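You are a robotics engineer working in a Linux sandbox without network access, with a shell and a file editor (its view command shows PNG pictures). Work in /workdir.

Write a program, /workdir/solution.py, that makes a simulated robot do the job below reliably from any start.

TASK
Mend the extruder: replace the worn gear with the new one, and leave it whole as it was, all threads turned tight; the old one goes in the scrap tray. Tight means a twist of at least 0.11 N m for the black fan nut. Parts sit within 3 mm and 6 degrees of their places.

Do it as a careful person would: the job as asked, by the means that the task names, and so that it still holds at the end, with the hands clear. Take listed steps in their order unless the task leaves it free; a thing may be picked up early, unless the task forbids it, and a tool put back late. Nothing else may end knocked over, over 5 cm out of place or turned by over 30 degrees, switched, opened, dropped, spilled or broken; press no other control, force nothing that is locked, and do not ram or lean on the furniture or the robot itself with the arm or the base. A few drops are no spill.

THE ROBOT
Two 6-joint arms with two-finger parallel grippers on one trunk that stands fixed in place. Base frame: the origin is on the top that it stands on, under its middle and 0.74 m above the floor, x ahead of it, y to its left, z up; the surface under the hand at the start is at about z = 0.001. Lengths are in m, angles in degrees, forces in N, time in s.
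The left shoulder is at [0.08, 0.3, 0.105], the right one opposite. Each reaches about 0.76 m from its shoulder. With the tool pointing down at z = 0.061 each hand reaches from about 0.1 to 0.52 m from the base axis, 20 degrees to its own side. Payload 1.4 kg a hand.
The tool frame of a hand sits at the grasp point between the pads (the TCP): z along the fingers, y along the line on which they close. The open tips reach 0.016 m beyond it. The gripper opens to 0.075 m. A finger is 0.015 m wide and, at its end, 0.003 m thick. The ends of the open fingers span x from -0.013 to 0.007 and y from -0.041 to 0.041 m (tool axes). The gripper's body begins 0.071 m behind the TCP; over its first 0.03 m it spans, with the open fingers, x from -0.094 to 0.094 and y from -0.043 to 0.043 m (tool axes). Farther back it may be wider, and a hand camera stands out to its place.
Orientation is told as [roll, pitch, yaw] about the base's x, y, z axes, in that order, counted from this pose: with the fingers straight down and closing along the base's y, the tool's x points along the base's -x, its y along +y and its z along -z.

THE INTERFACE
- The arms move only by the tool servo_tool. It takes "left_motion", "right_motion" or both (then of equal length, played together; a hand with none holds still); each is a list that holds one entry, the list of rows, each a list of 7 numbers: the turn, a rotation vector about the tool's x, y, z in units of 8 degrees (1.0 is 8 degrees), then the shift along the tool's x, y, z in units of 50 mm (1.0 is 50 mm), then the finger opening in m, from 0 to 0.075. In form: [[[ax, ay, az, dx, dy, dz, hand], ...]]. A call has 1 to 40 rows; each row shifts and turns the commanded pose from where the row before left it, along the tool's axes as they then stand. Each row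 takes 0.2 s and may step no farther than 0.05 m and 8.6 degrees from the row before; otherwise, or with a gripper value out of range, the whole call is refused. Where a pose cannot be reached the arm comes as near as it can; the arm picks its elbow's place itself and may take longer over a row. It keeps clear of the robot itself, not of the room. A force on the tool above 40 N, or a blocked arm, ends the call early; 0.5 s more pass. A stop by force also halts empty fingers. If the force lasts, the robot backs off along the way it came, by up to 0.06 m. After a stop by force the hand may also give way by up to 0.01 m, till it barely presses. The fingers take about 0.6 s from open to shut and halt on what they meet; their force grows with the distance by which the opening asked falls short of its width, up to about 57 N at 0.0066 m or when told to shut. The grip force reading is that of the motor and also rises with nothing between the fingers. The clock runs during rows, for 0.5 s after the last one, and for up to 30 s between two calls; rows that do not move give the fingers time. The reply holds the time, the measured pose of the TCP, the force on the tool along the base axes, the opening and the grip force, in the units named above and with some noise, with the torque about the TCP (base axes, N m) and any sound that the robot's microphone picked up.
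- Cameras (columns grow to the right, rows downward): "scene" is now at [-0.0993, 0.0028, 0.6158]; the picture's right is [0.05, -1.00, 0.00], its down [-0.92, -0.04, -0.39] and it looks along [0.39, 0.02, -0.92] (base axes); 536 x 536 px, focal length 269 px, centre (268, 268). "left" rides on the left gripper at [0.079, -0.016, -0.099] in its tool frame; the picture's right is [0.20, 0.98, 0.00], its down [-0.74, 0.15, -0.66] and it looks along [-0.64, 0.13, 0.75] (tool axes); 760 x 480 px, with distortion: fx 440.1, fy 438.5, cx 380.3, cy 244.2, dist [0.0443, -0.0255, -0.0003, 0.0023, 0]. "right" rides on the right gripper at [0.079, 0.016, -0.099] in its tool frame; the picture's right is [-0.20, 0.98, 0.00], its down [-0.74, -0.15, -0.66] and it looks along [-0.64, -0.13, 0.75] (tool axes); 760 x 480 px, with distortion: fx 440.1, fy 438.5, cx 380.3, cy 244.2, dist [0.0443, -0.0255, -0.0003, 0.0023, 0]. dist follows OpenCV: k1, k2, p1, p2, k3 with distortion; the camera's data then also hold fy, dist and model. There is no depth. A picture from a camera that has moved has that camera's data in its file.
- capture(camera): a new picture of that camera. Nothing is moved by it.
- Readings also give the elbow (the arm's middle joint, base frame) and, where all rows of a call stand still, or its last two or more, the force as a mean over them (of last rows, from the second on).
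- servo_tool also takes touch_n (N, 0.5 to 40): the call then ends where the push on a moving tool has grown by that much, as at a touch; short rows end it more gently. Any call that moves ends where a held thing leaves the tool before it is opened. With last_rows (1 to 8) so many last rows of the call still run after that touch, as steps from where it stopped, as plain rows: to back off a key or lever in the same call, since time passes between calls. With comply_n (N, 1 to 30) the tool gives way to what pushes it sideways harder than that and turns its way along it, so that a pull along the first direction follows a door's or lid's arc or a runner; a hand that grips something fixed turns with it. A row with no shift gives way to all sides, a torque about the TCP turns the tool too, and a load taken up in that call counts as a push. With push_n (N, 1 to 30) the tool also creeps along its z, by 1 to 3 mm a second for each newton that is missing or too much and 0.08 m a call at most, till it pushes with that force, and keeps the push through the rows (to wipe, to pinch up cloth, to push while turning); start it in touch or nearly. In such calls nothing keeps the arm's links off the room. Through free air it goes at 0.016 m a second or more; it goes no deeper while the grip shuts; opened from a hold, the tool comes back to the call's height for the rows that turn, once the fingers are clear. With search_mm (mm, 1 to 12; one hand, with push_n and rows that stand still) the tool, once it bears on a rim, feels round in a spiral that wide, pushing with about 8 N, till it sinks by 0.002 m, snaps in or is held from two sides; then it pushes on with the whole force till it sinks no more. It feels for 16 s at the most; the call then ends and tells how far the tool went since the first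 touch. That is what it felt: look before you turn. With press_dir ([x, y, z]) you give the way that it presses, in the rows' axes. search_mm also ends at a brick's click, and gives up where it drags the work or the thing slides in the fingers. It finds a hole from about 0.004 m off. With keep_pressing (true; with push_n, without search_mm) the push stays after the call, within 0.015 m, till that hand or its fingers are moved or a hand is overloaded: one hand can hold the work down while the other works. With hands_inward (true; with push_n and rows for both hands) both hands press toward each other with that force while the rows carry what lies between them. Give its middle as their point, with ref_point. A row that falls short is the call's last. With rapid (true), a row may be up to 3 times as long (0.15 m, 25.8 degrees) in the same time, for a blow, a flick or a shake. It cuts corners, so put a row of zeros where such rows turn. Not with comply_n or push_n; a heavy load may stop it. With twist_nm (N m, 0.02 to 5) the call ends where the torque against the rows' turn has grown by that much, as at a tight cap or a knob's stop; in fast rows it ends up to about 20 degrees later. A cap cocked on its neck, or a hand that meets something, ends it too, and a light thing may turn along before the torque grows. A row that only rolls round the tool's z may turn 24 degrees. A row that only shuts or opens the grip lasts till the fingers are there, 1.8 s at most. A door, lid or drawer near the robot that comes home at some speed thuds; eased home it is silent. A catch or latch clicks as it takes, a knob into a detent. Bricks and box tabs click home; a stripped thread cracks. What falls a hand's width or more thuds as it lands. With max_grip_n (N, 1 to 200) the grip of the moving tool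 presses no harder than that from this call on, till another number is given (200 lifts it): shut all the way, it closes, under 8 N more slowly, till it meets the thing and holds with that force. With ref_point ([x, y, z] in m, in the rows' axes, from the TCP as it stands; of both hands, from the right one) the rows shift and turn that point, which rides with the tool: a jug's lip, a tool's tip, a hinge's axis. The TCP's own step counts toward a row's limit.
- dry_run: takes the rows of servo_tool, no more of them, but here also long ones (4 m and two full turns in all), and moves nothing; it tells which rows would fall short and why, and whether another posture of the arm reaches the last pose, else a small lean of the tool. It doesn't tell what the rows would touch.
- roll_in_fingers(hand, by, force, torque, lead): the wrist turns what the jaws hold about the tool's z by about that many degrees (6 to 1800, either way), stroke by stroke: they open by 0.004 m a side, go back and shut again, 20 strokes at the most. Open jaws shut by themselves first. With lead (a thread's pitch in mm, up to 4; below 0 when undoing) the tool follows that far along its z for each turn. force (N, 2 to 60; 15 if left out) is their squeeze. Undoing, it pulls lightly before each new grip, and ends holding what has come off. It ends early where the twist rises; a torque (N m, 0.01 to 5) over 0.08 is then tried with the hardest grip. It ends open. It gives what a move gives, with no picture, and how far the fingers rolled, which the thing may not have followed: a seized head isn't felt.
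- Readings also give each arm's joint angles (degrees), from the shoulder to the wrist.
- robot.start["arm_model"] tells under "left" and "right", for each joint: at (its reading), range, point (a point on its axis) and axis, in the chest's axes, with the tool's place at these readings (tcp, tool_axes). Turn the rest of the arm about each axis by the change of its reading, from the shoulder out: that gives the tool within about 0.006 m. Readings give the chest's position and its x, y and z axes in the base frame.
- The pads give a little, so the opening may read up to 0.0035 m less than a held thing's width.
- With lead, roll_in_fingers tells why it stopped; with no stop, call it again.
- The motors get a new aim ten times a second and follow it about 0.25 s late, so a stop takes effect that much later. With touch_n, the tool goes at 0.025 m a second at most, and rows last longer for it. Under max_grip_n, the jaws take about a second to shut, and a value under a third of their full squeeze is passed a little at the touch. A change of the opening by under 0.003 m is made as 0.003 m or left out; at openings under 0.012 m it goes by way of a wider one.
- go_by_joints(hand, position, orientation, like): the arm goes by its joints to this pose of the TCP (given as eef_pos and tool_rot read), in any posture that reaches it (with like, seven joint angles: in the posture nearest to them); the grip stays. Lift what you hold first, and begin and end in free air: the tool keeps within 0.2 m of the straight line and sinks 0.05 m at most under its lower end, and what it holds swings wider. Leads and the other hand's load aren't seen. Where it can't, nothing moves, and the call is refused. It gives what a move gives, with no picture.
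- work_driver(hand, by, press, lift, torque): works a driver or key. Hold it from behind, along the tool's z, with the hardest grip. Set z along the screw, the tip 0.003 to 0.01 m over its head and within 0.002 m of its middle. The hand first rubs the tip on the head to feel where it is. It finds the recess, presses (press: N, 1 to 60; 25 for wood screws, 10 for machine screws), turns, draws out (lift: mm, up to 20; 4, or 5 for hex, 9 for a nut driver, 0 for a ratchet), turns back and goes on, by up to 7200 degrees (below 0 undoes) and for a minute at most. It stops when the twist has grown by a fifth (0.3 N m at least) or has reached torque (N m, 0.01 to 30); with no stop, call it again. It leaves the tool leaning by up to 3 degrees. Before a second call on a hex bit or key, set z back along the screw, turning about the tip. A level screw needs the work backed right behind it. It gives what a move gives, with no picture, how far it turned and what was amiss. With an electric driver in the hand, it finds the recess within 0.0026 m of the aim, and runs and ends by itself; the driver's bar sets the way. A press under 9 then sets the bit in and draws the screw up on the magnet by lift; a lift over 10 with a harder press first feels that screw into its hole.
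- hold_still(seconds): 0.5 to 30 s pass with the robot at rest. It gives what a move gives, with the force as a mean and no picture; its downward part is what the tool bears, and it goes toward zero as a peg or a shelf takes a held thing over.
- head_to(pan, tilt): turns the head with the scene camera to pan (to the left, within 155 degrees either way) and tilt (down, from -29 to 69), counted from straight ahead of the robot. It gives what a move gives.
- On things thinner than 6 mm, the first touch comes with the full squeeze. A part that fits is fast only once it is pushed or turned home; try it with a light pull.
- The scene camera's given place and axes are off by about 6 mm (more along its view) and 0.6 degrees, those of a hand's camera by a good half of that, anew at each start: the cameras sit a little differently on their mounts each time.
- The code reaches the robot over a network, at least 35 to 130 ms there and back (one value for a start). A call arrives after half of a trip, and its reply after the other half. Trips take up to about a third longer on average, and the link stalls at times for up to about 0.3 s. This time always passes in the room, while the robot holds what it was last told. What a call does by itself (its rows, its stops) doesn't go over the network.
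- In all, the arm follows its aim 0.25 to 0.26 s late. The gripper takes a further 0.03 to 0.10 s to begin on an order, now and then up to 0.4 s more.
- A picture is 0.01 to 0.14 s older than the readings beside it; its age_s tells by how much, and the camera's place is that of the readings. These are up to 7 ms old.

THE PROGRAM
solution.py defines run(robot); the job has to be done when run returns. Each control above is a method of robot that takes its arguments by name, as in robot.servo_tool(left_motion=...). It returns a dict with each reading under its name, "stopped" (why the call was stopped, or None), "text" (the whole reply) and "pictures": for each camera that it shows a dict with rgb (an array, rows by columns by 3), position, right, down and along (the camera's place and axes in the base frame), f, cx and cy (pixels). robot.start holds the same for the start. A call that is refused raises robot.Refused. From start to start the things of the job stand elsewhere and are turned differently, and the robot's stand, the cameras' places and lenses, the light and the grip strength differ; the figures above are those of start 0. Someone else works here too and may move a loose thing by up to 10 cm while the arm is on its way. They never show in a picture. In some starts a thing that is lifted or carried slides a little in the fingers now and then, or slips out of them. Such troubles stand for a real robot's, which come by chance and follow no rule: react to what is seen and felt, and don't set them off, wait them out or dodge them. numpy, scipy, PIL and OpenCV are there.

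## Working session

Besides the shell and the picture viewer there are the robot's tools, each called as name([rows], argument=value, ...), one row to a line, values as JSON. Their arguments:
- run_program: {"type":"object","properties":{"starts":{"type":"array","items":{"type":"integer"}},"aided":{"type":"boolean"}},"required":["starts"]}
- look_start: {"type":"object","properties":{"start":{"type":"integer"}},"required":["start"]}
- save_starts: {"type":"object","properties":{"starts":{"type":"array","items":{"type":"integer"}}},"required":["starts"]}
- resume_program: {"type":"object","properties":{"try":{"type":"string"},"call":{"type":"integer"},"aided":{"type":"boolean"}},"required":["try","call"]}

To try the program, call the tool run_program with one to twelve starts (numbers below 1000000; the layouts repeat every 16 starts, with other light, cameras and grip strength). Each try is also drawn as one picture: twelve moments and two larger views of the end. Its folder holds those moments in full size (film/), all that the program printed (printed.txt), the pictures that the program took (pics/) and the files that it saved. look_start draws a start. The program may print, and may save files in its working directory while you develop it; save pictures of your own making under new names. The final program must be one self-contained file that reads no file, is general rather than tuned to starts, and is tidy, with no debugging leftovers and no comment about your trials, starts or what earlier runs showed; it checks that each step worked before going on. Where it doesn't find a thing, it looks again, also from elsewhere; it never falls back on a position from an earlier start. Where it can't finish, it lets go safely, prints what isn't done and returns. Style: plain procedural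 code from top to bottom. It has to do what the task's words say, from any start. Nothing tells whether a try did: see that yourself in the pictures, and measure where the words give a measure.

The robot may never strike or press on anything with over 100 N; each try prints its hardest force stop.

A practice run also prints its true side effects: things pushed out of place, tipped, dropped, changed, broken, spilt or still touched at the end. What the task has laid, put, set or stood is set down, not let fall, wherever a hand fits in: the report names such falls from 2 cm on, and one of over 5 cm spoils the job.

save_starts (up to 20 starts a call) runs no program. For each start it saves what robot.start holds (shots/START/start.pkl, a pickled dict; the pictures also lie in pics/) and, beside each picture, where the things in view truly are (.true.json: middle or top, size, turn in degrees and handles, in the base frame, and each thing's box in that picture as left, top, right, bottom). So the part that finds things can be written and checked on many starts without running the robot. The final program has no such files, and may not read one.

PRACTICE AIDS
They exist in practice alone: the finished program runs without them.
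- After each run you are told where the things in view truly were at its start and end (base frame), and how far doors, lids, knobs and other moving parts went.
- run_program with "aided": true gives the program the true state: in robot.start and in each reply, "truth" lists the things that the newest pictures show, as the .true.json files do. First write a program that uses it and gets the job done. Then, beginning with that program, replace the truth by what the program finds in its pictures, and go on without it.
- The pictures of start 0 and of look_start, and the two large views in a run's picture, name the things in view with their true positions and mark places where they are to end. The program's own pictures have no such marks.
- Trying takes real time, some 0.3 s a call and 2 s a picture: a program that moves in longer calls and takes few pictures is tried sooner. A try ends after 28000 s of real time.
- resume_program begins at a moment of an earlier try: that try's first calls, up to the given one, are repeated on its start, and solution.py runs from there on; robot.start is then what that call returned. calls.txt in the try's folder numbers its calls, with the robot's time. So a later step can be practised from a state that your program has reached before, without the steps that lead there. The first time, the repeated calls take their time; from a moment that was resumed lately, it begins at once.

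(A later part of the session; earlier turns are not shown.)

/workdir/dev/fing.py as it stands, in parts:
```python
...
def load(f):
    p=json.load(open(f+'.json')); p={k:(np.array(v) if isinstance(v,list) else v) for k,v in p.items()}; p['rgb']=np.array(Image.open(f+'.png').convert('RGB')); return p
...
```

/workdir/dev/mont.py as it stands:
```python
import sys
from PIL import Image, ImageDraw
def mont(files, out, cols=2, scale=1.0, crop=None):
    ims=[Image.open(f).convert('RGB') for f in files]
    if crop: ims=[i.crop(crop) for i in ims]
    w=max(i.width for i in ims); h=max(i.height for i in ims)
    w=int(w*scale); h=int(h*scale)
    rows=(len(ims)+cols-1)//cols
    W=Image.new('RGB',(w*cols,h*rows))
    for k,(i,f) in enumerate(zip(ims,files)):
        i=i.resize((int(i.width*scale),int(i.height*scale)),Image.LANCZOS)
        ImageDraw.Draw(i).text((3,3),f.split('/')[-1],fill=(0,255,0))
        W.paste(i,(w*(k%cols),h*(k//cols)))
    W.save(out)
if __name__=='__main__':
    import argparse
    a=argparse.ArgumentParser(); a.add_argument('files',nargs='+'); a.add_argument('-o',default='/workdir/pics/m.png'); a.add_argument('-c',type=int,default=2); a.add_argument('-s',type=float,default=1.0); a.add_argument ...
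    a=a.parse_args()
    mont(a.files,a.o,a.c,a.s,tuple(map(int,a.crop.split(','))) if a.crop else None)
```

```bash
cd /workdir; cat dev/core.py
```

```text
from types import SimpleNamespace

import cv2
import numpy as np
from scipy.optimize import least_squares
from scipy.spatial.transform import Rotation

MM = 0.001
DEG = np.pi / 180
UP = np.array([0.0, 0.0, 1.0])
OPEN = 0.075

# The extruder, in its own frame: origin under the motor shaft at table level, metres.
MAT = 0.002
STUDS = np.array([[0.016, -0.016], [-0.016, 0.016]])
GUARD_TOP = 0.113
NUT_TOP = 0.125

# The fingers, in the tool frame with the jaws shut: outer front edge and inner back edge.
TIP = 0.016
FINGER_FRONT = np.array([[5.6, 2.8, 15.2], [5.6, 7.5, -11], [5.7, 25.2, -53]]) * MM
FINGER_BACK = np.array([[-6.1, 0, 15.2], [-10.1, 0, 11], [-20, 0, -1], [-55.3, 2.7, -39]]) * MM

# Colour steps across an edge (inside minus outside); ANY takes every kind of step.
ANY, YELLOW, WOOD, RED, STEEL = np.array(
    [[0, 0, 0], [0.5, 0.5, -1], [0.8, 0.2, -0.7], [1, -0.6, -0.4], [-0.5, 0, 1]])

job = SimpleNamespace()


class Trouble(Exception):
    """A step did not work and could not be put right."""


# ---------------------------------------------------------------- poses

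def pose(p=(0, 0, 0), rotvec=(0, 0, 0)):
    T = np.eye(4)
    T[:3, :3] = cv2.Rodrigues(np.array(rotvec, float))[0]
    T[:3, 3] = p
    return T


def inv(T):
    return np.linalg.inv(T)


def apply(T, points):
    return np.asarray(points) @ T[:3, :3].T + T[:3, 3]


def turn_of(T):
    return Rotation.from_matrix(T[:3, :3]).as_rotvec()


def shifted(T, d):
    return pose(d) @ T


def turned(T, rotvec, about):
    return pose(about, rotvec) @ pose(-np.asarray(about)) @ T


def between(A, B, s):
    T = pose(rotvec=turn_of(B @ inv(A)) * s) @ A
    T[:3, 3] = A[:3, 3] + s * (B[:3, 3] - A[:3, 3])
    return T


def hand_pose(tip, yaw, lean=0.0):
    """Fingertips at tip, the camera looking along yaw, the fingers leaning forward from plumb."""
    return pose(tip, UP * yaw * DEG) @ pose(rotvec=(0, np.pi - lean * DEG, 0)) @ pose((0, 0, -TIP))


def tip_of(T):
    return apply(T, (0, 0, TIP))


# ---------------------------------------------------------------- arms

def make_arm(side):
    model = job.reply["arm_model"][side]
    used = [0, 1, 3, 4, 5, 6]
    chest = np.array(job.reply["chest position"])
    arm = SimpleNamespace(side=side, zero=np.array(model["at"])[used] * DEG, home=np.eye(4))
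    arm.range = np.array(model["range"])[used] * DEG
    arm.points = np.array(model["point"])[used] + chest
    arm.axes = np.array(model["axis"])[used]
    arm.axes /= np.linalg.norm(arm.axes, axis=1, keepdims=True)
    arm.home[:3, :3] = Rotation.from_matrix(np.array(model["tool_axes"]).T).as_matrix()
    arm.home[:3, 3] = np.array(model["tcp"]) + chest
    arm.errors = np.zeros(16)
    arm.sightings = []
    arm.rest = None
    arm.opening = OPEN
    return arm


def reading(arm, name):
    return np.array(job.reply[f"{arm.side}_{name}"])


def read_pose(arm):
    rot = Rotation.from_euler("xyz", reading(arm, "tool_rot"), degrees=True).as_rotvec()
    return pose(reading(arm, "eef_pos"), rot) @ pose(rotvec=(0, np.pi, 0))


def forward(arm, q):
    """The tool's pose at joint angles q, and its Jacobian."""
    T = np.eye(4)
    axes, points = [], []
    for axis, point, angle in zip(arm.axes, arm.points, q - arm.zero):
        axes.append(T[:3, :3] @ axis)
        points.append(apply(T, point))
        step = pose(rotvec=axis * angle)
        step[:3, 3] = point - step[:3, :3] @ point
        T = T @ step
    T = T @ arm.home
    return T, np.c_[np.cross(axes, T[:3, 3] - points), axes].T


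def joints(arm, target):
    """Joint angles for a pose as the motors read it; None where the arm is too short."""
    out = apply(target, (-0.043, 0, -0.167)) - arm.points[0]
    heading = np.arctan2(out[1], out[0])
    roll = (np.arctan2(-target[1, 0], -target[0, 0]) - heading + np.pi) % (2 * np.pi) - np.pi
    q = np.array([heading * arm.axes[0, 2], 0.2, 1.5, 1.2, np.pi / 2, roll * arm.axes[5, 2]])
    for _ in range(25):
        T, jacobian = forward(arm, q)
        miss = np.r_[target[:3, 3] - T[:3, 3], turn_of(target @ inv(T))]
        if np.abs(miss).max() < 1e-6:
            return q
        step = np.linalg.solve(jacobian.T @ jacobian + 1e-6 * np.eye(6), jacobian.T @ miss)
        q = q + step * min(1, 0.4 / np.abs(step).max())
    return None


def modelled(arm, q, errors):
    """Where the tool truly is, given joint offsets, sag and the offsets of base and tool."""
    dq = errors[:6].copy()
    sag = np.sin(np.cumsum(q[1:4])) - (0.2, 1, 0)
    dq[1:4] += errors[6:9] * sag
    T = pose(errors[9:12]) @ forward(arm, q + dq)[0] @ pose(errors[12:15])
    return turned(T, UP * errors[15], T[:3, 3])


def true_of(arm, read):
    q = joints(arm, read)
    if q is None:
        return read
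    T = modelled(arm, q, arm.errors)
    if arm.rest is not None:
        place, fix = arm.rest
        T = between(T, fix @ T, np.exp(-np.sum((T[:3, 3] - place) ** 2) / 0.08 ** 2))
    return T


def read_of(arm, target):
    read = target
    for _ in range(4):
        read = read @ inv(true_of(arm, read)) @ target
    return read


def where(arm):
    return true_of(arm, read_pose(arm))


def slack(arm, target):
    """Degrees left to the nearest joint limit at a true pose; negative when out of reach."""
    q = joints(arm, read_of(arm, target))
    if q is None:
        return -90.0
    return min((q - arm.range[:, 0]).min(), (arm.range[:, 1] - q).min(), q[2] - 25 * DEG) / DEG


def learn(arm, read, true):
    """Refit the arm's errors to all sightings; what is left of the newest holds near it."""
    arm.sightings.append((joints(arm, read), true))
    spread = np.r_[[2 * DEG] * 6, [1 * DEG] * 3, 8 * MM, 8 * MM, 4 * MM, [1.5 * MM] * 3, 1 * DEG]

    def misses(x):
        out = [x]
        for q, seen in arm.sightings[:5] + arm.sightings[5:][-10:]:
            T = modelled(arm, q, x * spread)
            out += [(tip_of(T) - tip_of(seen)) / (0.4 * MM), turn_of(T @ inv(seen)) / (0.2 * DEG)]
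        return np.concatenate(out)

    arm.errors = least_squares(misses, arm.errors / spread, max_nfev=4).x * spread
    arm.rest = true[:3, 3], true @ inv(modelled(arm, arm.sightings[-1][0], arm.errors))


# ---------------------------------------------------------------- motion

def play(arm, path, **options):
    """Send the tool through read poses, as steps from the first one."""
    rows = []
    for before, after in zip(path, path[1:]):
        step = inv(before) @ after
        rows.append([*(turn_of(step) / (8 * DEG)).tolist(), *(step[:3, 3] / 0.05).tolist(),
                     float(arm.opening)])
    for first in range(0, len(rows), 40):
        job.reply = job.robot.servo_tool(**{f"{arm.side}_motion": [rows[first:first + 40]]}, **options)
        if job.reply["stopped"]:
            break
    return job.reply["stopped"]


def steps(A, B, pace):
    return max(1, int(np.ceil(np.linalg.norm(B[:3, 3] - A[:3, 3]) / pace)),
               int(np.ceil(np.linalg.norm(turn_of(inv(A) @ B)) / (7 * DEG))))


def travel(arm, target, pace=0.025):
    """Swing through free air to a true pose, by joint angles, starting and ending gently."""
    start, end = read_pose(arm), read_of(arm, target)
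    q0, q1 = joints(arm, start), joints(arm, end)
    if q1 is None:
        raise Trouble("a pose is out of the arm's reach")
    share = (1 - np.cos(np.linspace(0, np.pi, int(1.6 * steps(start, end, pace)) + 2))) / 2
    if play(arm, [forward(arm, q0 + s * (q1 - q0))[0] for s in share]):
        raise Trouble(f"the arm was stopped on its way: {job.reply['stopped']}")


def slide(arm, target, pace=0.004, start=None, **options):
    """Go straight to a true pose, from where the tool is or from where it was last sent."""
    A = where(arm) if start is None else start
    n = steps(A, target, pace)
    path = [read_of(arm, between(A, target, k / n)) for k in range(n + 1)]
    return play(arm, path, **options)


def settle(arm, target, within=0.4 * MM, tries=6):
    """Correct the tool's place until the joints' friction leaves it on the target."""
    for attempt in range(tries):
        here = where(arm)
        miss = tip_of(target) - tip_of(here)
        twist = np.linalg.norm(turn_of(target @ inv(here)))
        if np.linalg.norm(miss * (1, 1, 0.6)) < within and twist < 0.6 * DEG:
            return True
        A, B = read_pose(arm), read_of(arm, between(here, target, 1 if attempt == 0 else 0.7))
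        n = steps(A, B, 0.01)
        play(arm, [between(A, B, k / n) for k in range(n + 1)] + [B, B])
    return False


def grip(arm, opening, force=200):
    """Set the jaws; returns the opening that they reach."""
    arm.opening = opening
    play(arm, [np.eye(4)] * 2, max_grip_n=force)
    return float(reading(arm, "grip_width"))


# ---------------------------------------------------------------- pictures

def prepare(picture):
    view = SimpleNamespace(rgb=picture["rgb"], pose=np.eye(4))
    axes = np.column_stack([picture["right"], picture["down"], picture["along"]])
    view.pose[:3, :3] = Rotation.from_matrix(axes).as_matrix()
    view.pose[:3, 3] = picture["position"]
    view.focal = np.array([picture["f"], picture.get("fy", picture["f"])])
    view.centre = np.array([picture["cx"], picture["cy"]]) - 0.5
    view.dist = np.array(picture.get("dist", np.zeros(5)), float)
    smooth = cv2.GaussianBlur(view.rgb.astype(np.float32), (0, 0), 0.8)
    view.slopes = [cv2.Sobel(smooth, -1, 1 - k, k, ksize=1) / 2 for k in (0, 1)]
    view.free = np.zeros(view.rgb.shape[:2], np.uint8)
    view.free[6:-4, 4:-4] = 1
    return view


def project(view, points):
    """Pixels of points given in the camera's frame."""
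    depth = np.maximum(points[..., 2], 0.01)
    x, y = np.clip(points[..., 0] / depth, -1.5, 1.5), np.clip(points[..., 1] / depth, -1.5, 1.5)
    k1, k2, p1, p2, k3 = view.dist
    r2 = x * x + y * y
    gain = 1 + r2 * (k1 + r2 * (k2 + r2 * k3))
    bent = [x * gain + 2 * p1 * x * y + p2 * (r2 + 2 * x * x),
            y * gain + 2 * p2 * x * y + p1 * (r2 + 2 * y * y)]
    return np.stack(bent, -1) * view.focal + view.centre


def pixels(view, points):
    return project(view, apply(inv(view.pose), points))


def on_level(view, uv, z):
    """The points at height z that pixels show."""
    matrix = np.array([[view.focal[0], 0, view.centre[0]], [0, view.focal[1], view.centre[1]], [0, 0, 1]])
    flat = cv2.undistortPoints(np.array(uv, float).reshape(-1, 1, 2), matrix, view.dist).reshape(-1, 2)
    rays = np.c_[flat, np.ones(len(flat))] @ view.pose[:3, :3].T
    return view.pose[:3, 3] + rays * (z - view.pose[2, 3]) / np.minimum(rays[:, 2:], -0.02)


def look(arm):
    """A picture of the hand's camera, with its true pose and the fingers masked out."""
    view = prepare(job.robot.capture(camera=arm.side)["pictures"][arm.side])
    view.read = view.pose @ inv(arm.told_mount)
    view.tool = true_of(arm, view.read)
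    view.pose = view.tool @ arm.mount
    half = float(reading(arm, "grip_width")) / 2
    front = np.r_[FINGER_FRONT, FINGER_FRONT * (1, 0, 1)]
    for part in (np.r_[front[[0, 1, 3, 4]], FINGER_BACK[:3]], np.r_[front[[1, 2, 4, 5]], FINGER_BACK[2:]]):
        for sign in (1, -1):
            corners = project(view, apply(inv(arm.mount), (part + (0, half, 0)) * (1, sign, 1)))
            hull = cv2.convexHull(corners.round().astype(np.int32))
            cv2.fillConvexPoly(view.free, hull, 0)
            cv2.polylines(view.free, [hull], True, 0, 7)
    view.free[380:] = 0
    return view


# ---------------------------------------------------------------- fitting edge models
# An edge model has a row for each point: place, direction (the inside lies to its left, seen
# from above) and colour step. A solid is (x, y, foot, top, radius) or (x, y, foot, top, hx, hy).

def line(a, b, n, colour=ANY):
    a, b = np.array(a, float), np.array(b, float)
    share = (np.arange(n) + 0.5) / n
    return np.c_[a + np.outer(share, b - a), np.tile(np.r_[(b - a) / np.linalg.norm(b - a), colour], (n, 1))]


def arc(centre, radius, n, colour=ANY, start=0, end=360):
    t = (start + (end - start) * (np.arange(n) + 0.5) / n) * DEG
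    out = np.c_[np.cos(t), np.sin(t), 0 * t]
    return np.c_[centre + radius * out, np.sign(end - start) * np.cross(UP, out), np.tile(colour, (n, 1))]


def box(hx, hy, z, n, colour=ANY, inset=2 * MM):
    corners = np.array([[-hx, -hy, z], [hx, -hy, z], [hx, hy, z], [-hx, hy, z]])
    sides = []
    for a, b in zip(corners, np.roll(corners, -1, 0)):
        cut = inset * (b - a) / np.linalg.norm(b - a)
        sides.append(line(a + cut, b - cut, n, colour))
    return np.vstack(sides)


def flanks(centre, radius, foot, top, eye, n, colour=ANY):
    """The two outlines of an upright cylinder as seen from eye."""
    to = eye[:2] - centre
    bearing, half = np.arctan2(to[1], to[0]), np.arccos(min(radius / np.linalg.norm(to), 1))
    right, left = (centre + radius * np.array([np.cos(t), np.sin(t)]) for t in (bearing + half, bearing - half))
    return np.r_[line([*right, foot], [*right, top], n, colour), line([*left, top], [*left, foot], n, colour)]


def moved(T, edges):
    return np.c_[apply(T, edges[:, :3]), edges[:, 3:6] @ T[:3, :3].T, edges[:, 6:]]


def hidden(points, eye, solids, skin=0.3 * MM):
    """Which points the solids hide from eye."""
    ray = eye - points + 1e-9
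    out = np.zeros(len(points), bool)
    for x, y, foot, top, *size in solids:
        rel = points - (x, y, (foot + top) / 2)
        half = np.array([size[0], size[-1], (top - foot) / 2]) - skin
        ends = np.sort([(-half - rel) / ray, (half - rel) / ray], axis=0)
        enter, leave = ends[0].max(1), ends[1].min(1)
        if len(size) == 1:
            a, b = (ray[:, :2] ** 2).sum(1), (rel[:, :2] * ray[:, :2]).sum(1)
            root = np.sqrt(np.maximum(b * b - a * ((rel[:, :2] ** 2).sum(1) - half[0] ** 2), 0))
            enter, leave = np.maximum(enter, (-b - root) / a), np.minimum(leave, (-b + root) / a)
        out |= leave > np.maximum(enter, 0)
    return out


def unmasked(view, uv):
    height, width = view.free.shape
    at = np.clip(uv.round(), 0, (width - 1, height - 1)).astype(int)
    return view.free[at[..., 1], at[..., 0]] > 0


def outline(view, T, edges):
    """Pixels of an edge model at pose T in the camera's frame, and their inward normals."""
    uv = project(view, apply(T, edges[:, :3]))
    along = project(view, apply(T, edges[:, :3] + 0.1 * MM * edges[:, 3:6])) - uv
    along /= np.linalg.norm(along, axis=1, keepdims=True) + 1e-12
    return uv, np.c_[along[:, 1], -along[:, 0]]


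def contrast(view, uv, normals, colours):
    """How strongly each edge point's colour step shows at its row of trial pixels."""
    grid = uv.astype(np.float32)
    step = sum(cv2.remap(view.slopes[k], grid, None, cv2.INTER_LINEAR) * normals[:, None, k:k + 1]
               for k in (0, 1))
    signed = (step * colours[:, None]).sum(2)
    strength = np.where(colours.any(1)[:, None], signed, 0.6 * np.linalg.norm(step, axis=2))
    return np.maximum(strength, 0) * unmasked(view, uv)


def nearest_edges(view, uv, normals, colours, reach):
    """Distance along its normal from each point to the best edge near it, and that edge's strength."""
    s = np.arange(-reach - 0.5, reach + 0.6, 0.5)
    r = contrast(view, uv[:, None] + s[:, None] * normals[:, None], normals, colours)
    peak = (r[:, 1:-1] >= r[:, :-2]) & (r[:, 1:-1] > r[:, 2:]) & (r[:, :-2] * r[:, 2:] > 0)
    merit = peak * np.sqrt(r[:, 1:-1]) * np.exp(-(s[1:-1] / reach) ** 2)
    i, k = np.arange(len(r)), merit.argmax(1) + 1
    a, b, c = r[i, k - 1], r[i, k], r[i, k + 1]
    return s[k] + 0.25 * (a - c) / np.minimum(a - 2 * b + c, -1e-6), b * (merit.max(1) > 0)


def fit(view, T, edges, spread, sweep=0, reaches=(5, 4, 3, 2, 2)):
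    """Move a model, believed at T in the camera's frame, onto the picture's edges.

    spread is the doubt in its six freedoms (mm and degrees, model axes), sweep the pixels by which
    it may be off as a whole. Returns the pose and the share of the edges that were found.
    """
    spread = np.array(spread) * np.repeat([MM, DEG], 3)

    def at(x):
        return T @ pose(x[:3] * spread[:3], x[3:] * spread[3:])

    def slopes(x, uv):
        return np.stack([project(view, apply(at(x + 0.01 * e), edges[:, :3])) - uv for e in np.eye(6)], 2) / 0.01

    x = np.zeros(6)
    if len(edges) < 6:
        return T, 0.0
    if sweep:
        uv, normals = outline(view, T, edges)
        span = np.arange(-sweep, sweep + 0.1, 1.5)
        offsets = np.stack(np.meshgrid(span, span), -1).reshape(-1, 2)
        few = slice(None, None, len(edges) // 200 + 1)
        merit = np.sqrt(contrast(view, uv[few, None] + offsets, normals[few], edges[few, 6:])).sum(0)
        J = slopes(x, uv).mean(0)
        x = J.T @ np.linalg.solve(J @ J.T + 0.1 * np.eye(2), offsets[merit.argmax()])
    for reach in reaches:
        uv, normals = outline(view, at(x), edges)
        off, strength = nearest_edges(view, uv, normals, edges[:, 6:], reach)
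        J = np.einsum("nk,nkj->nj", normals, slopes(x, uv))
        dx = np.zeros(6)
        for _ in range(4):
            weight = np.clip(strength / 5, 0, 1) / (1 + ((off - J @ dx) / (reach / 4)) ** 2) / (reach / 3) ** 2
            dx = np.linalg.solve(J.T @ (J * weight[:, None]) + np.eye(6), J.T @ (weight * off) - x)
        x = x + dx
    found = (np.abs(off - J @ dx) < 0.8) & (strength > 1.2)
    return at(x), found.sum() / max(unmasked(view, uv).sum(), 0.3 * len(edges))


def visible(view, T, edges, solids):
    """The points of a model at true pose T that its solids leave in view."""
    return edges[~hidden(edges[:, :3], apply(inv(T), view.pose[:3, 3]), solids)]


# ---------------------------------------------------------------- the hand and its camera

def finger_edges(opening):
    edges = []
    for sign in (1, -1):
        def side(points):
            return (np.array(points) + (0, opening / 2, 0)) * (1, sign, 1)
        front, back = side(FINGER_FRONT), side(FINGER_BACK)
        edges += [line(front[k], front[k + 1], n) for k, n in enumerate((14, 20))]
        edges += [line(back[k], back[k + 1], n) for k, n in enumerate((3, 8, 20))]
        edges.append(line(*side([[5.3 * MM, 0.5 * MM, TIP], [5.3 * MM, 2 * MM, TIP]]), 3))
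    return np.vstack(edges)


def find_mount(arm):
    """Where the camera sits on the hand, from the outline of the open fingers."""
    job.reply = job.robot.hold_still(seconds=0.5)
    view = prepare(job.robot.capture(camera=arm.side)["pictures"][arm.side])
    arm.told_mount = inv(read_pose(arm)) @ view.pose
    centre = inv(arm.told_mount) @ pose(arm.told_mount[:3, 3])
    edges = moved(pose(-arm.told_mount[:3, 3]), finger_edges(float(reading(arm, "grip_width"))))
    best = 0
    for depth in (0, -5 * MM, 5 * MM):
        T, share = fit(view, shifted(centre, (0, 0, depth)), edges, (4, 4, 4, 0.3, 0.3, 0.3), 36, (12, 9, 6, 4, 3, 2, 2))
        if share > best:
            best, arm.mount = share, pose(arm.told_mount[:3, 3]) @ inv(T)
    return best


# ---------------------------------------------------------------- the extruder

def guard_edges():
    """The top of the fan guard, about its middle."""
    middle = np.zeros(3)
    quarter = [arc(middle, r * MM, n, YELLOW, a, b) for r, n, a, b in
               ((3.8, 2, 65, 25), (5.95, 3, 22, 68), (10.25, 5, 78, 12), (12.45, 6, 10, 80), (16.7, 7, 82, 8))]
    for near, far in ((7 * MM, 9 * MM), (13.3 * MM, 15.5 * MM)):
        quarter += [line((near, -1.1 * MM, 0), (far, -1.1 * MM, 0), 2, YELLOW),
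                    line((far, 1.1 * MM, 0), (near, 1.1 * MM, 0), 2, YELLOW)]
    quarter.append(arc((0.016, 0.016, 0), 2.25 * MM, 6, YELLOW, 360, 0))
    quarters = [moved(pose(rotvec=UP * k * np.pi / 2), np.vstack(quarter)) for k in range(4)]
    return np.vstack(quarters + [box(0.0205, 0.0205, 0, 10, YELLOW, MM)])


def plate_edges():
    return np.vstack([box(0.040, 0.0599, 0.0108, 16, WOOD, 6 * MM)]
                     + [arc((0, y, 0.0113), 4.25 * MM, 10, STEEL) for y in (0.048, -0.048)])


def sight_whole(arm, first=False):
    """Measure the hand's true pose against the assembled extruder."""
    view = look(arm)
    solids = [(0, 0, 0.024, GUARD_TOP, 0.0205, 0.0205), (0, 0, 0.010, 0.024, 0.0255, 0.0255)]
    solids += [(*stud, GUARD_TOP, NUT_TOP, 0.0085) for stud in STUDS]
    pivot = pose(UP * GUARD_TOP)
    guard = visible(view, job.extruder, moved(pivot, guard_edges()), solids)
    T = inv(view.pose) @ job.extruder @ pivot
    T, share = fit(view, T, moved(inv(pivot), guard), (10, 10, 6, 3, 3, 3) if first else (3, 3, 3, 1, 1, 1), 75 if first else 24)
    view.pose = job.extruder @ pivot @ inv(T)
    both = np.r_[guard, visible(view, job.extruder, plate_edges(), solids)]
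    T, share = fit(view, T, moved(inv(pivot), both), (1, 1, 1, 1, 1, 1), 0, (9, 6, 4, 3, 2, 2))
    seen = job.extruder @ pivot @ inv(T) @ inv(arm.mount)
    note("sight", share, (tip_of(seen) - tip_of(view.tool)) / MM, turn_of(seen @ inv(view.tool)) / DEG)
    draw(view, T, moved(inv(pivot), both))
    if share > 0.55:
        learn(arm, view.read, seen)
    return share > 0.55
```

```bash
cd /workdir; cat dev/dbg.py dev/build.py dev/e4.py; head -c 6000 runs/005_start7/printed.txt; ls runs/005_start7
```

```text
# ---- development helpers
import pickle, base64, os
np.set_printoptions(precision=2, suppress=True, linewidth=170)
DBG = SimpleNamespace(n=0, calls=0, views=[])
def note(*a):
    print(f"[{DBG.calls} {job.reply.get('time_s')}]", *[(round(float(x), 4) if isinstance(x, (float, np.floating)) else x) for x in a], flush=True)
def draw(view, T, edges, colour=(0, 255, 0)):
    DBG.n += 1
    im = cv2.resize(view.rgb, None, fx=2, fy=2, interpolation=cv2.INTER_CUBIC)
    for u in project(view, apply(T, edges[:, :3])) * 2 + 0.5:
        cv2.circle(im, (int(round(u[0])), int(round(u[1]))), 1, colour, -1)
    cv2.imwrite(f"fit_{DBG.calls:04d}_{DBG.n:03d}.jpg", im[:760, 360:1160, ::-1])
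def state(arm, tag=''):
    T = where(arm); r = job.reply
    note(tag, 'tip', (tip_of(T) - job.extruder[:3, 3]) / MM, 'rot', turn_of(T @ pose(rotvec=(0, -np.pi, 0))) / DEG, 'F', reading(arm, 'ft_force'), 'M', reading(arm, 'moment'), 'g', r[arm.side + '_grip_width'], r[arm.side + '_finger_force'], 'q', np.delete(reading(arm, 'joint angles'), 2), r['stopped'] or '',
         *[l for l in r['text'].split('\n') if not l.startswith(('left_', 'right_', 'chest', 'head', 'time_s', 'left joints', 'right joints'))])
class Counting:
    def __init__(s, robot): s.r = robot; s.start = robot.start; s.Refused = robot.Refused
    def __getattr__(s, k):
        f = getattr(s.r, k)
        def g(**kw):
            DBG.calls += 1
            r = f(**kw)
            if r.get('truth') is not None and k == 'capture': DBG.truth = r['truth']
            return r
        return g
def truth(*names):
    for t in getattr(DBG, 'truth', []):
        if 'centre' in t and any(n in t['name'] for n in names): note('   truth', t['name'], (np.array(t['centre']) - job.extruder[:3, 3]) / MM, t['yaw'], t['tilt'])
def checkpoint():
    d = {k: v for k, v in vars(job).items() if k not in ('robot',)}
    d['reply'] = {k: v for k, v in job.reply.items() if k != 'pictures'}
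    pickle.dump(d, open(f"state_{DBG.calls}.pkl", "wb")); note('checkpoint', DBG.calls)
def restore(robot):
    job.robot = Counting(robot); DBG.calls = RESUME_CALL
    vars(job).update(pickle.loads(base64.b64decode(RESUME_STATE)))
import sys, base64
# build.py part1 part2 ... [run_dir call]
args=sys.argv[1:]; extra=''
if args[-1].isdigit():
    call=args.pop(); run=args.pop()
    extra=f"\nRESUME_CALL={call}\nRESUME_STATE={base64.b64encode(open(f'/workdir/runs/{run}/state_{call}.pkl','rb').read())!r}\n"
src=''.join(open(f'/workdir/dev/{a}.py').read()+'\n' for a in args)
open('/workdir/solution.py','w').write(src+extra); compile(src,'s','exec')
def run(robot):
    job.robot = Counting(robot); job.reply = robot.start
    g = [t for t in robot.start['truth'] if t['name'] == 'fan guard'][0]['centre']
    job.extruder = pose((g[0], g[1] - 0.0005, 0))
    arm = job.arm = make_arm('left'); job.other = make_arm('right')
    E = job.extruder[:3, 3]
    travel(arm, hand_pose((0.37, 0.27, 0.16), -10, 15))
    travel(arm, hand_pose(E + (0, 0, 0.16), -20, 20))
    note('mount', find_mount(arm), (arm.mount - arm.told_mount)[:3, 3] / MM, turn_of(arm.mount @ inv(arm.told_mount)) / DEG)
    for k, (d, yaw, lean) in enumerate([((-0.01, 0, 0.15), -20, 5), ((0, 0, 0.145), 45, 0), ((0, 0, 0.145), -100, 0), ((-0.03, 0.02, 0.14), -40, 18), ((0, 0, 0.14), -30, 0)]):
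        travel(arm, hand_pose(E + d, yaw, lean)); state(arm)
        sight_whole(arm, k == 0)
    note(arm.errors[:9] / DEG, arm.errors[9:15] / MM, arm.errors[15] / DEG)
    checkpoint()
    c = E + np.r_[STUDS[1], 0]
    grip(arm, 0.027)
    T = hand_pose(c + UP * 0.130, -30); travel(arm, T); settle(arm, T); state(arm); sight_whole(arm); settle(arm, T); state(arm)
    T = hand_pose(c + UP * 0.1165, -30); slide(arm, T); settle(arm, T); state(arm); sight_whole(arm); truth('nut')
    checkpoint()
    grip(arm, 0.0, 20); state(arm, 'shut'); look(arm)
    for k in range(7):
        job.reply = job.robot.roll_in_fingers(hand='left', by=-360, force=20, lead=-1.0)
        state(arm, 'roll'); sight_whole(arm); truth('nut', 'guard')
        if reading(arm, 'grip_width') < 0.019: break
    checkpoint()
[4 5.1] mount 0.9191 [ 4.49 -0.72 -9.19] [-0.15 -0.36 -0.14]
[5 7.0]  tip [ -9.63   0.13 149.87] rot [ -0.8   -5.16 -19.88] F [-1.   0.5 -0.8] M [-0.02  0.    0.  ] g 0.0749 0.1 q [28.6  4.7 89.7 80.5 90.9  8.6] 
[6 7.0] sight 0.9497 [-2.01  3.16  0.1 ] [0.8  1.82 0.98]
[7 11.4]  tip [ -0.85  -1.28 144.55] rot [ 0.11  0.11 44.87] F [ 0.9 -1.   0.9] M [-0.02  0.02  0.  ] g 0.0749 0.0 q [21.   4.2 92.  82.  90.2 64.9] 
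[8 11.4] sight 0.9153 [ 0.82 -0.57  0.09] [-0.19 -0.08 -0.1 ]
[9 19.1]  tip [ -0.1    0.42 144.4 ] rot [ -0.1    0.12 -99.4 ] F [0.2 0.3 0.6] M [-0.01  0.02  0.  ] g 0.0749 0.1 q [ 37.3   4.7  91.5  82.1  90.2 -63.1] 
[10 19.1] sight 0.977 [ 0.4   0.68 -0.39] [0.44 0.01 0.44]
[11 22.9]  tip [-29.17  20.54 140.54] rot [ -6.37 -17.16 -40.16] F [1.  0.4 0.5] M [ 0.    0.01 -0.01] g 0.0749 0.1 q [ 27.  -14.9 109.8  65.6  85.6 -14. ] 
[12 22.9] sight 0.9042 [-0.22  0.29 -0.37] [-0.09  0.23 -0.7 ]
[13 25.1]  tip [ -0.28  -0.18 140.08] rot [ -0.05  -0.33 -29.93] F [-2.   1.8 -0.6] M [-0.03  0.01 -0.01] g 0.0749 0.0 q [29.2  9.9 86.4 81.4 90.1 -1.4] 
[14 25.1] sight 0.9447 [1.08 0.56 0.08] [-0.05  0.07  0.48]
[14 25.1] [-0.77  0.07  0.33  1.56 -0.17  0.47 -0.01  0.    0.5 ] [ 5.   -2.63  0.64  0.48 -0.34 -0.29] -0.2457
[14 25.1] checkpoint 14
[17 29.2]  tip [-15.84  16.3  130.34] rot [  0.15   0.16 -30.17] F [-1.2 -0.4 -0.4] M [ 0.04 -0.02 -0.01] g 0.0266 0.2 q [28.2  5.3 94.1 78.8 90.3 -3.1] 
[18 29.2] sight 0.8896 [-0.36 -0.79  0.09] [ 0.03 -0.09 -0.14]
[20 31.9]  tip [-15.82  15.87 130.21] rot [ -0.14  -0.04 -29.81] F [-1.6  0.  -0.4] M [0.01 0.   0.  ] g 0.0266 0.2 q [27.9  5.2 94.2 78.7 90.  -2.9] 
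[21 33.3]  tip [-16.08  15.83 117.04] rot [ -0.1    0.16 -30.21] F [ 1.8 -0.3  1.2] M [0.05 0.03 0.02] g 0.0266 0.0 q [27.9  5.1 97.3 75.8 90.  -3.2] 
[22 33.3] sight 0.871 [ 0.48  0.76 -0.36] [0.03 0.04 0.12]
[22 33.3]    truth black fan nut [ 16.  -16.5 119. ] -90.0 0
[22 33.3]    truth black fan nut [-16.   16.5 119. ] -90.0 0
[22 33.3] checkpoint 22
[23 35.5] shut tip [-15.98  15.86 116.57] rot [ -0.19   0.14 -29.79] F [0.8 0.4 0.8] M [0.   0.01 0.03] g 0.0154 15.9 q [28.   5.  97.4 75.7 89.9 -2.9] 
[25 78.0] roll tip [-17.57  16.17 116.73] rot [  0.13  -0.16 -30.59] F [ 1.2 -0.3  0.2] M [-0.01 -0.01 -0.03] g 0.0253 0.0 q [28.4  4.4 98.  75.4 90.2 -3.3]  fingers rolled: -360.0 strokes: 5
[26 78.0] sight 0.8986 [0.28 0.3  0.25] [-0.06 -0.02  0.12]
[26 78.0]    truth fan guard [  0.   -0.5 110. ] -90.0 0
[26 78.0]    truth black fan nut [ 16.  -16.5 119. ] -90.0 0
[26 78.0]    truth black fan nut [-16.   15.5 120. ] -99.0 0
[27 114.9] roll tip [-16.14  16.42 117.55] rot [  0.38   0.23 -31.47] F [ 0.4  0.2 -0.4] M [ 0.    0.01 -0.05] g 0.0253 0.1 q [28.6  5.1 97.2 76.1 90.4 -4. ]  fingers rolled: -360.0 strokes: 4
[28 114.9] sight 0.8355 [-0.35 -0.33 -0.09] [ 0.02 -0.02 -0.02]
[28 114.9]    truth fan guard [  0.   -0.5 110. ] -90.0 0
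[28 114.9]    truth black fan nut [ 16.  -16.5 119. ] -90.0 0
[28 114.9]    truth black fan nut [-16.   15.5 120. ] -101.0 0
[29 152.1] roll tip [-16.43  16.58 118.23] rot [  0.65   0.04 -32.19] F [-0.6 -0.5 -0.4] M [ 0.03 -0.02 -0.01] g 0.0253 0.0 q [28.9  5.  97.1 76.2 90.8 -4.5]  fingers rolled: -360.0 strokes: 4
[30 152.1] sight 0.8389 [-0.15 -0.25  0.16] [-0.03  0.   -0.09]
[30 152.1]    truth fan guard [  0.   -0.5 110. ] -90.0 0
[30 152.1]    truth black fan nut [ 16.  -16.5 119. ] -90.0 0
[30 152.1]    truth black fan nut [-16.   15.5 121. ] -102.0 0
[31 190.4] roll tip [-16.62  16.61 119.32] rot [  0.79   0.29 -33.18] F [ 0.5  0.  -0.9] M [0.02 0.   0.01] g 0.0253 0.0 q [29.   5.2 96.7 76.6 90.9 -5.3]  fingers rolled: -360.0 strokes: 4
[32 190.4] sight 0.8333 [ 0.02 -0.32  0.03] [ 0.02 -0.02 -0.12]
[32 190.4]    truth fan guard [  0.   -0.5 110. ] -90.0 0
[32 190.4]    truth black fan nut [ 16.  -16.5 119. ] -90.0 0
[32 190.4]    truth black fan nut [-16.   15.5 122. ] -104.0 0
[33 226.9] roll tip [-16.41  15.19 120.26] rot [  1.02  -0.43 -33.8 ] F [0.8 0.  0.4] M [-0.04  0.01 -0.01] g 0.0253 0.0 q [29.5  4.7 96.9 76.2 91.2 -5.4]  fingers rolled: -360.0 strokes: 4
[34 226.9] sight 0.8431 [ 0.17  0.5  -0.06] [0.   0.06 0.09]
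[34 226.9]    truth fan guard [  0.   -0.5 110. ] -90.0 0
[34 226.9]    truth black fan nut [ 16.  -16.5 119. ] -90.0 0
[34 226.9]    truth black fan nut [-16.   15.5 122. ] -101.0 0
[35 265.4] roll tip [-16.94  16.52 121.13] rot [  1.36  -0.18 -34.71] F [-0.3 -0.3 -0.8] M [ 0.    0.02 -0.03] g 0.0253 0.0 q [29.7  4.8 96.7 76.6 91.5 -6.2]  fingers rolled: -360.0 strokes: 4
[36 265.4] sight 0.8267 [-0.03 -0.05 -0.08] [-0.02 -0.06  0.03]
[36 265.4]    truth fan guard [  0.   -0.5 110. ] -90.0 0
[36 265.4]    truth black fan nut [ 16.  -16.5 119. ] -90.0 0
[36 265.4]    truth black fan nut [-16.   15.5 123. ] -102.0 0
[37 289.0] roll tip [-16.48  14.64 126.76] rot [ 0.9  -2.09 75.03] F [ 0.4 -0.9 -0.2] M [0.05 0.01 0.  ] g 0.0154 16.0 q [ 19.4  -6.2 105.9  78.   92.2  93.4] it has come off its thread and is still held fingers rolled: -290.0 strokes: 3 stopped: it has come off its thread and is still held
[38 289.0] sight 0.9515 [0.07 0.72 0.33] [-0.24 -0.06  0.09]
[38 289.0]    truth fan guard [  0.   -0.5 110. ] -90.0 0
[38 289.0]    truth black fan nut [ 16.  -16.5 119. ] -90.0 0
[38 289.0]    truth black fan nut [-16.   15.5 128. ] -173.0 3
[38 289.0] checkpoint 38
calls.txt
film
film.png
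fit_0006_001.jpg
fit_0008_002.jpg
fit_0010_003.jpg
fit_0012_004.jpg
fit_0014_005.jpg
fit_0018_006.jpg
fit_0022_007.jpg
fit_0026_008.jpg
fit_0028_009.jpg
fit_0030_010.jpg
fit_0032_011.jpg
fit_0034_012.jpg
fit_0036_013.jpg
fit_0038_014.jpg
pics
printed.txt
solution.py
state_14.pkl
state_22.pkl
state_38.pkl
```

```bash
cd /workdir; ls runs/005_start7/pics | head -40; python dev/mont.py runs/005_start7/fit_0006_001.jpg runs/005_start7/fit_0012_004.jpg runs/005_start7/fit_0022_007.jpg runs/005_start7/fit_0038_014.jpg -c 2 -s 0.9
```

```text
000_left.json
000_left.png
000_right.json
000_right.png
000_scene.json
000_scene.png
005_left.json
005_left.png
007_left.json
007_left.png
010_left.json
010_left.png
013_left.json
013_left.png
015_left.json
015_left.png
018_left.json
018_left.png
022_left.json
022_left.png
027_left.json
027_left.png
029_left.json
029_left.png
032_left.json
032_left.png
035_left.json
035_left.png
038_left.json
038_left.png
041_left.json
041_left.png
044_left.json
044_left.png
047_left.json
047_left.png
050_left.json
050_left.png
```

View /workdir/pics/m.png

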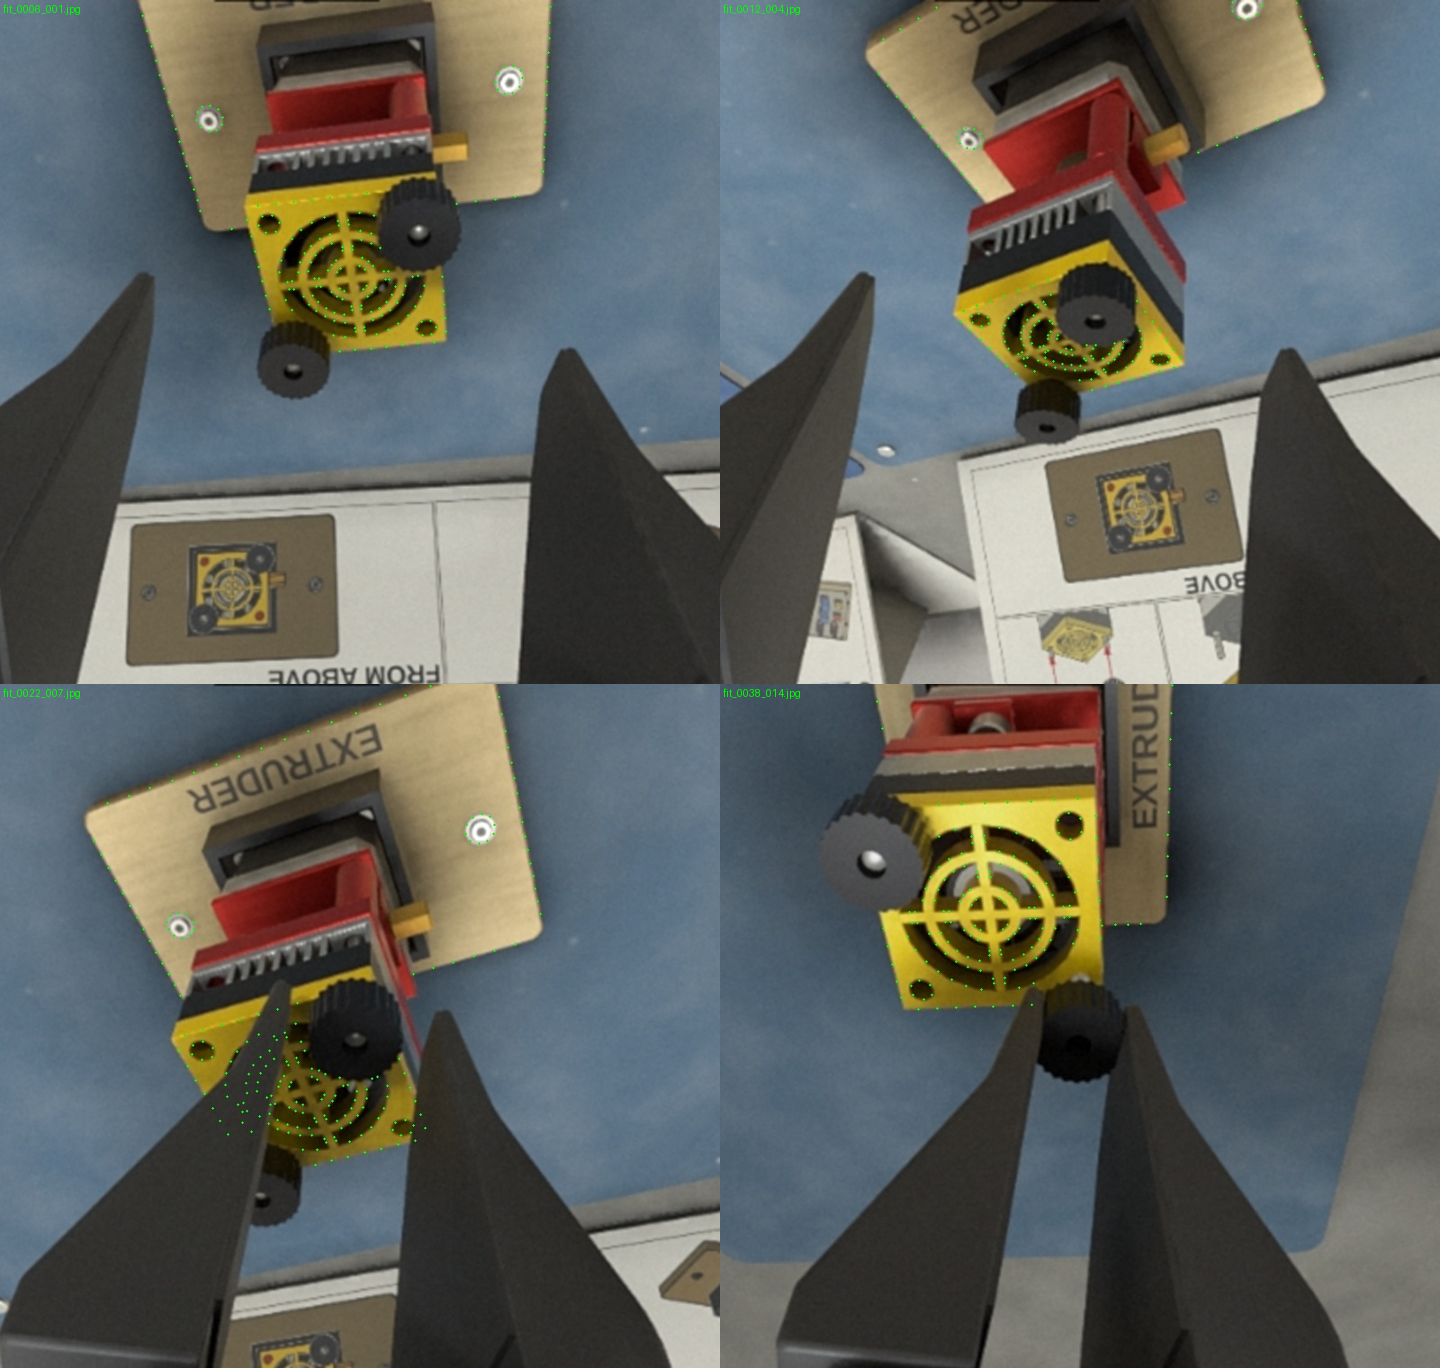

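View /workdir/start0/pics/000_scene.png

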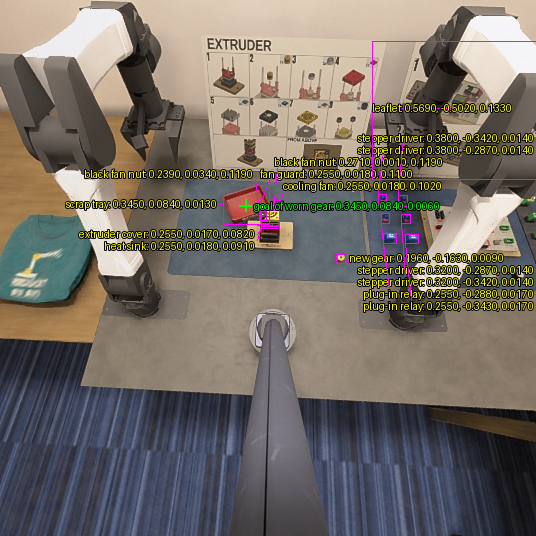

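```bash
cd /workdir; python - <<'E'
import json,glob,numpy as np
for s in range(16):
    d={}
    for f in sorted(glob.glob(f'shots/{s}/pics/*.true.json')):
        j=json.load(open(f))
        L=j if isinstance(j,list) else j.get('things',j)
        for t in L:
            if isinstance(t,dict): d.setdefault(t['name'],t)
    if s==0: print(d['scrap tray'],d['new gear'],d['fan guard'],d['cooling fan'],d['heat sink'],d['extruder cover'],d['black fan nut'],d['leaflet'],sep='\n'); print(d.keys())
    E=np.array(d['fan guard']['centre'])
    g=d.get('new gear'); t=d.get('scrap tray')
    print(s,E[:2],'gear',g and (np.array(g['centre'])-[E[0],E[1],0]).round(3),'tray',t and ((np.array(t['centre'])-[E[0],E[1],0]).round(3),t['yaw']))
E
```

```text
{'name': 'scrap tray', 'top': [0.345, 0.084, 0.006], 'size': [0.1, 0.076], 'yaw': -65.0}
{'name': 'new gear', 'centre': [0.196, -0.163, 0.009], 'size': [0.017, 0.017, 0.014], 'yaw': 155.0, 'tilt': 0, 'foot_top_z': [0.002, 0.016]}
{'name': 'fan guard', 'centre': [0.255, 0.018, 0.11], 'size': [0.041, 0.041, 0.006], 'yaw': -90.0, 'tilt': 0, 'foot_top_z': [0.107, 0.113]}
{'name': 'cooling fan', 'centre': [0.255, 0.018, 0.102], 'size': [0.041, 0.041, 0.01], 'yaw': -90.0, 'tilt': 0, 'foot_top_z': [0.097, 0.107]}
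{'name': 'heat sink', 'centre': [0.255, 0.018, 0.091], 'size': [0.041, 0.041, 0.011], 'yaw': -90.0, 'tilt': 0, 'foot_top_z': [0.086, 0.097]}
{'name': 'extruder cover', 'centre': [0.255, 0.017, 0.082], 'size': [0.042, 0.042, 0.008], 'yaw': -90.0, 'tilt': 0, 'foot_top_z': [0.078, 0.086]}
{'name': 'black fan nut', 'centre': [0.271, 0.001, 0.119], 'size': [0.017, 0.017, 0.012], 'yaw': -90.0, 'tilt': 0, 'foot_top_z': [0.113, 0.125]}
{'name': 'leaflet', 'centre': [0.569, -0.502, 0.133], 'size': [0.42, 0.193, 0.265], 'yaw': -90.0, 'tilt': 0, 'foot_top_z': [0.0, 0.265]}
dict_keys(['new gear', 'extruder cover', 'heat sink', 'cooling fan', 'fan guard', 'black fan nut', 'scrap tray', 'stepper driver', 'plug-in relay', 'leaflet'])Traceback (most recent call last):
  File "<stdin>", line 12, in <module>
KeyError: 'centre'
```

```bash
cd /workdir; python dev/mont.py $(for s in 0 1 2 3 4 5 6 7 8 9 10 11 12 13 14 15; do echo shots/$s/pics/000_scene.png; done) -c 4 -s 1.0 --crop 60,40,480,380
```

```text
(no output)
```

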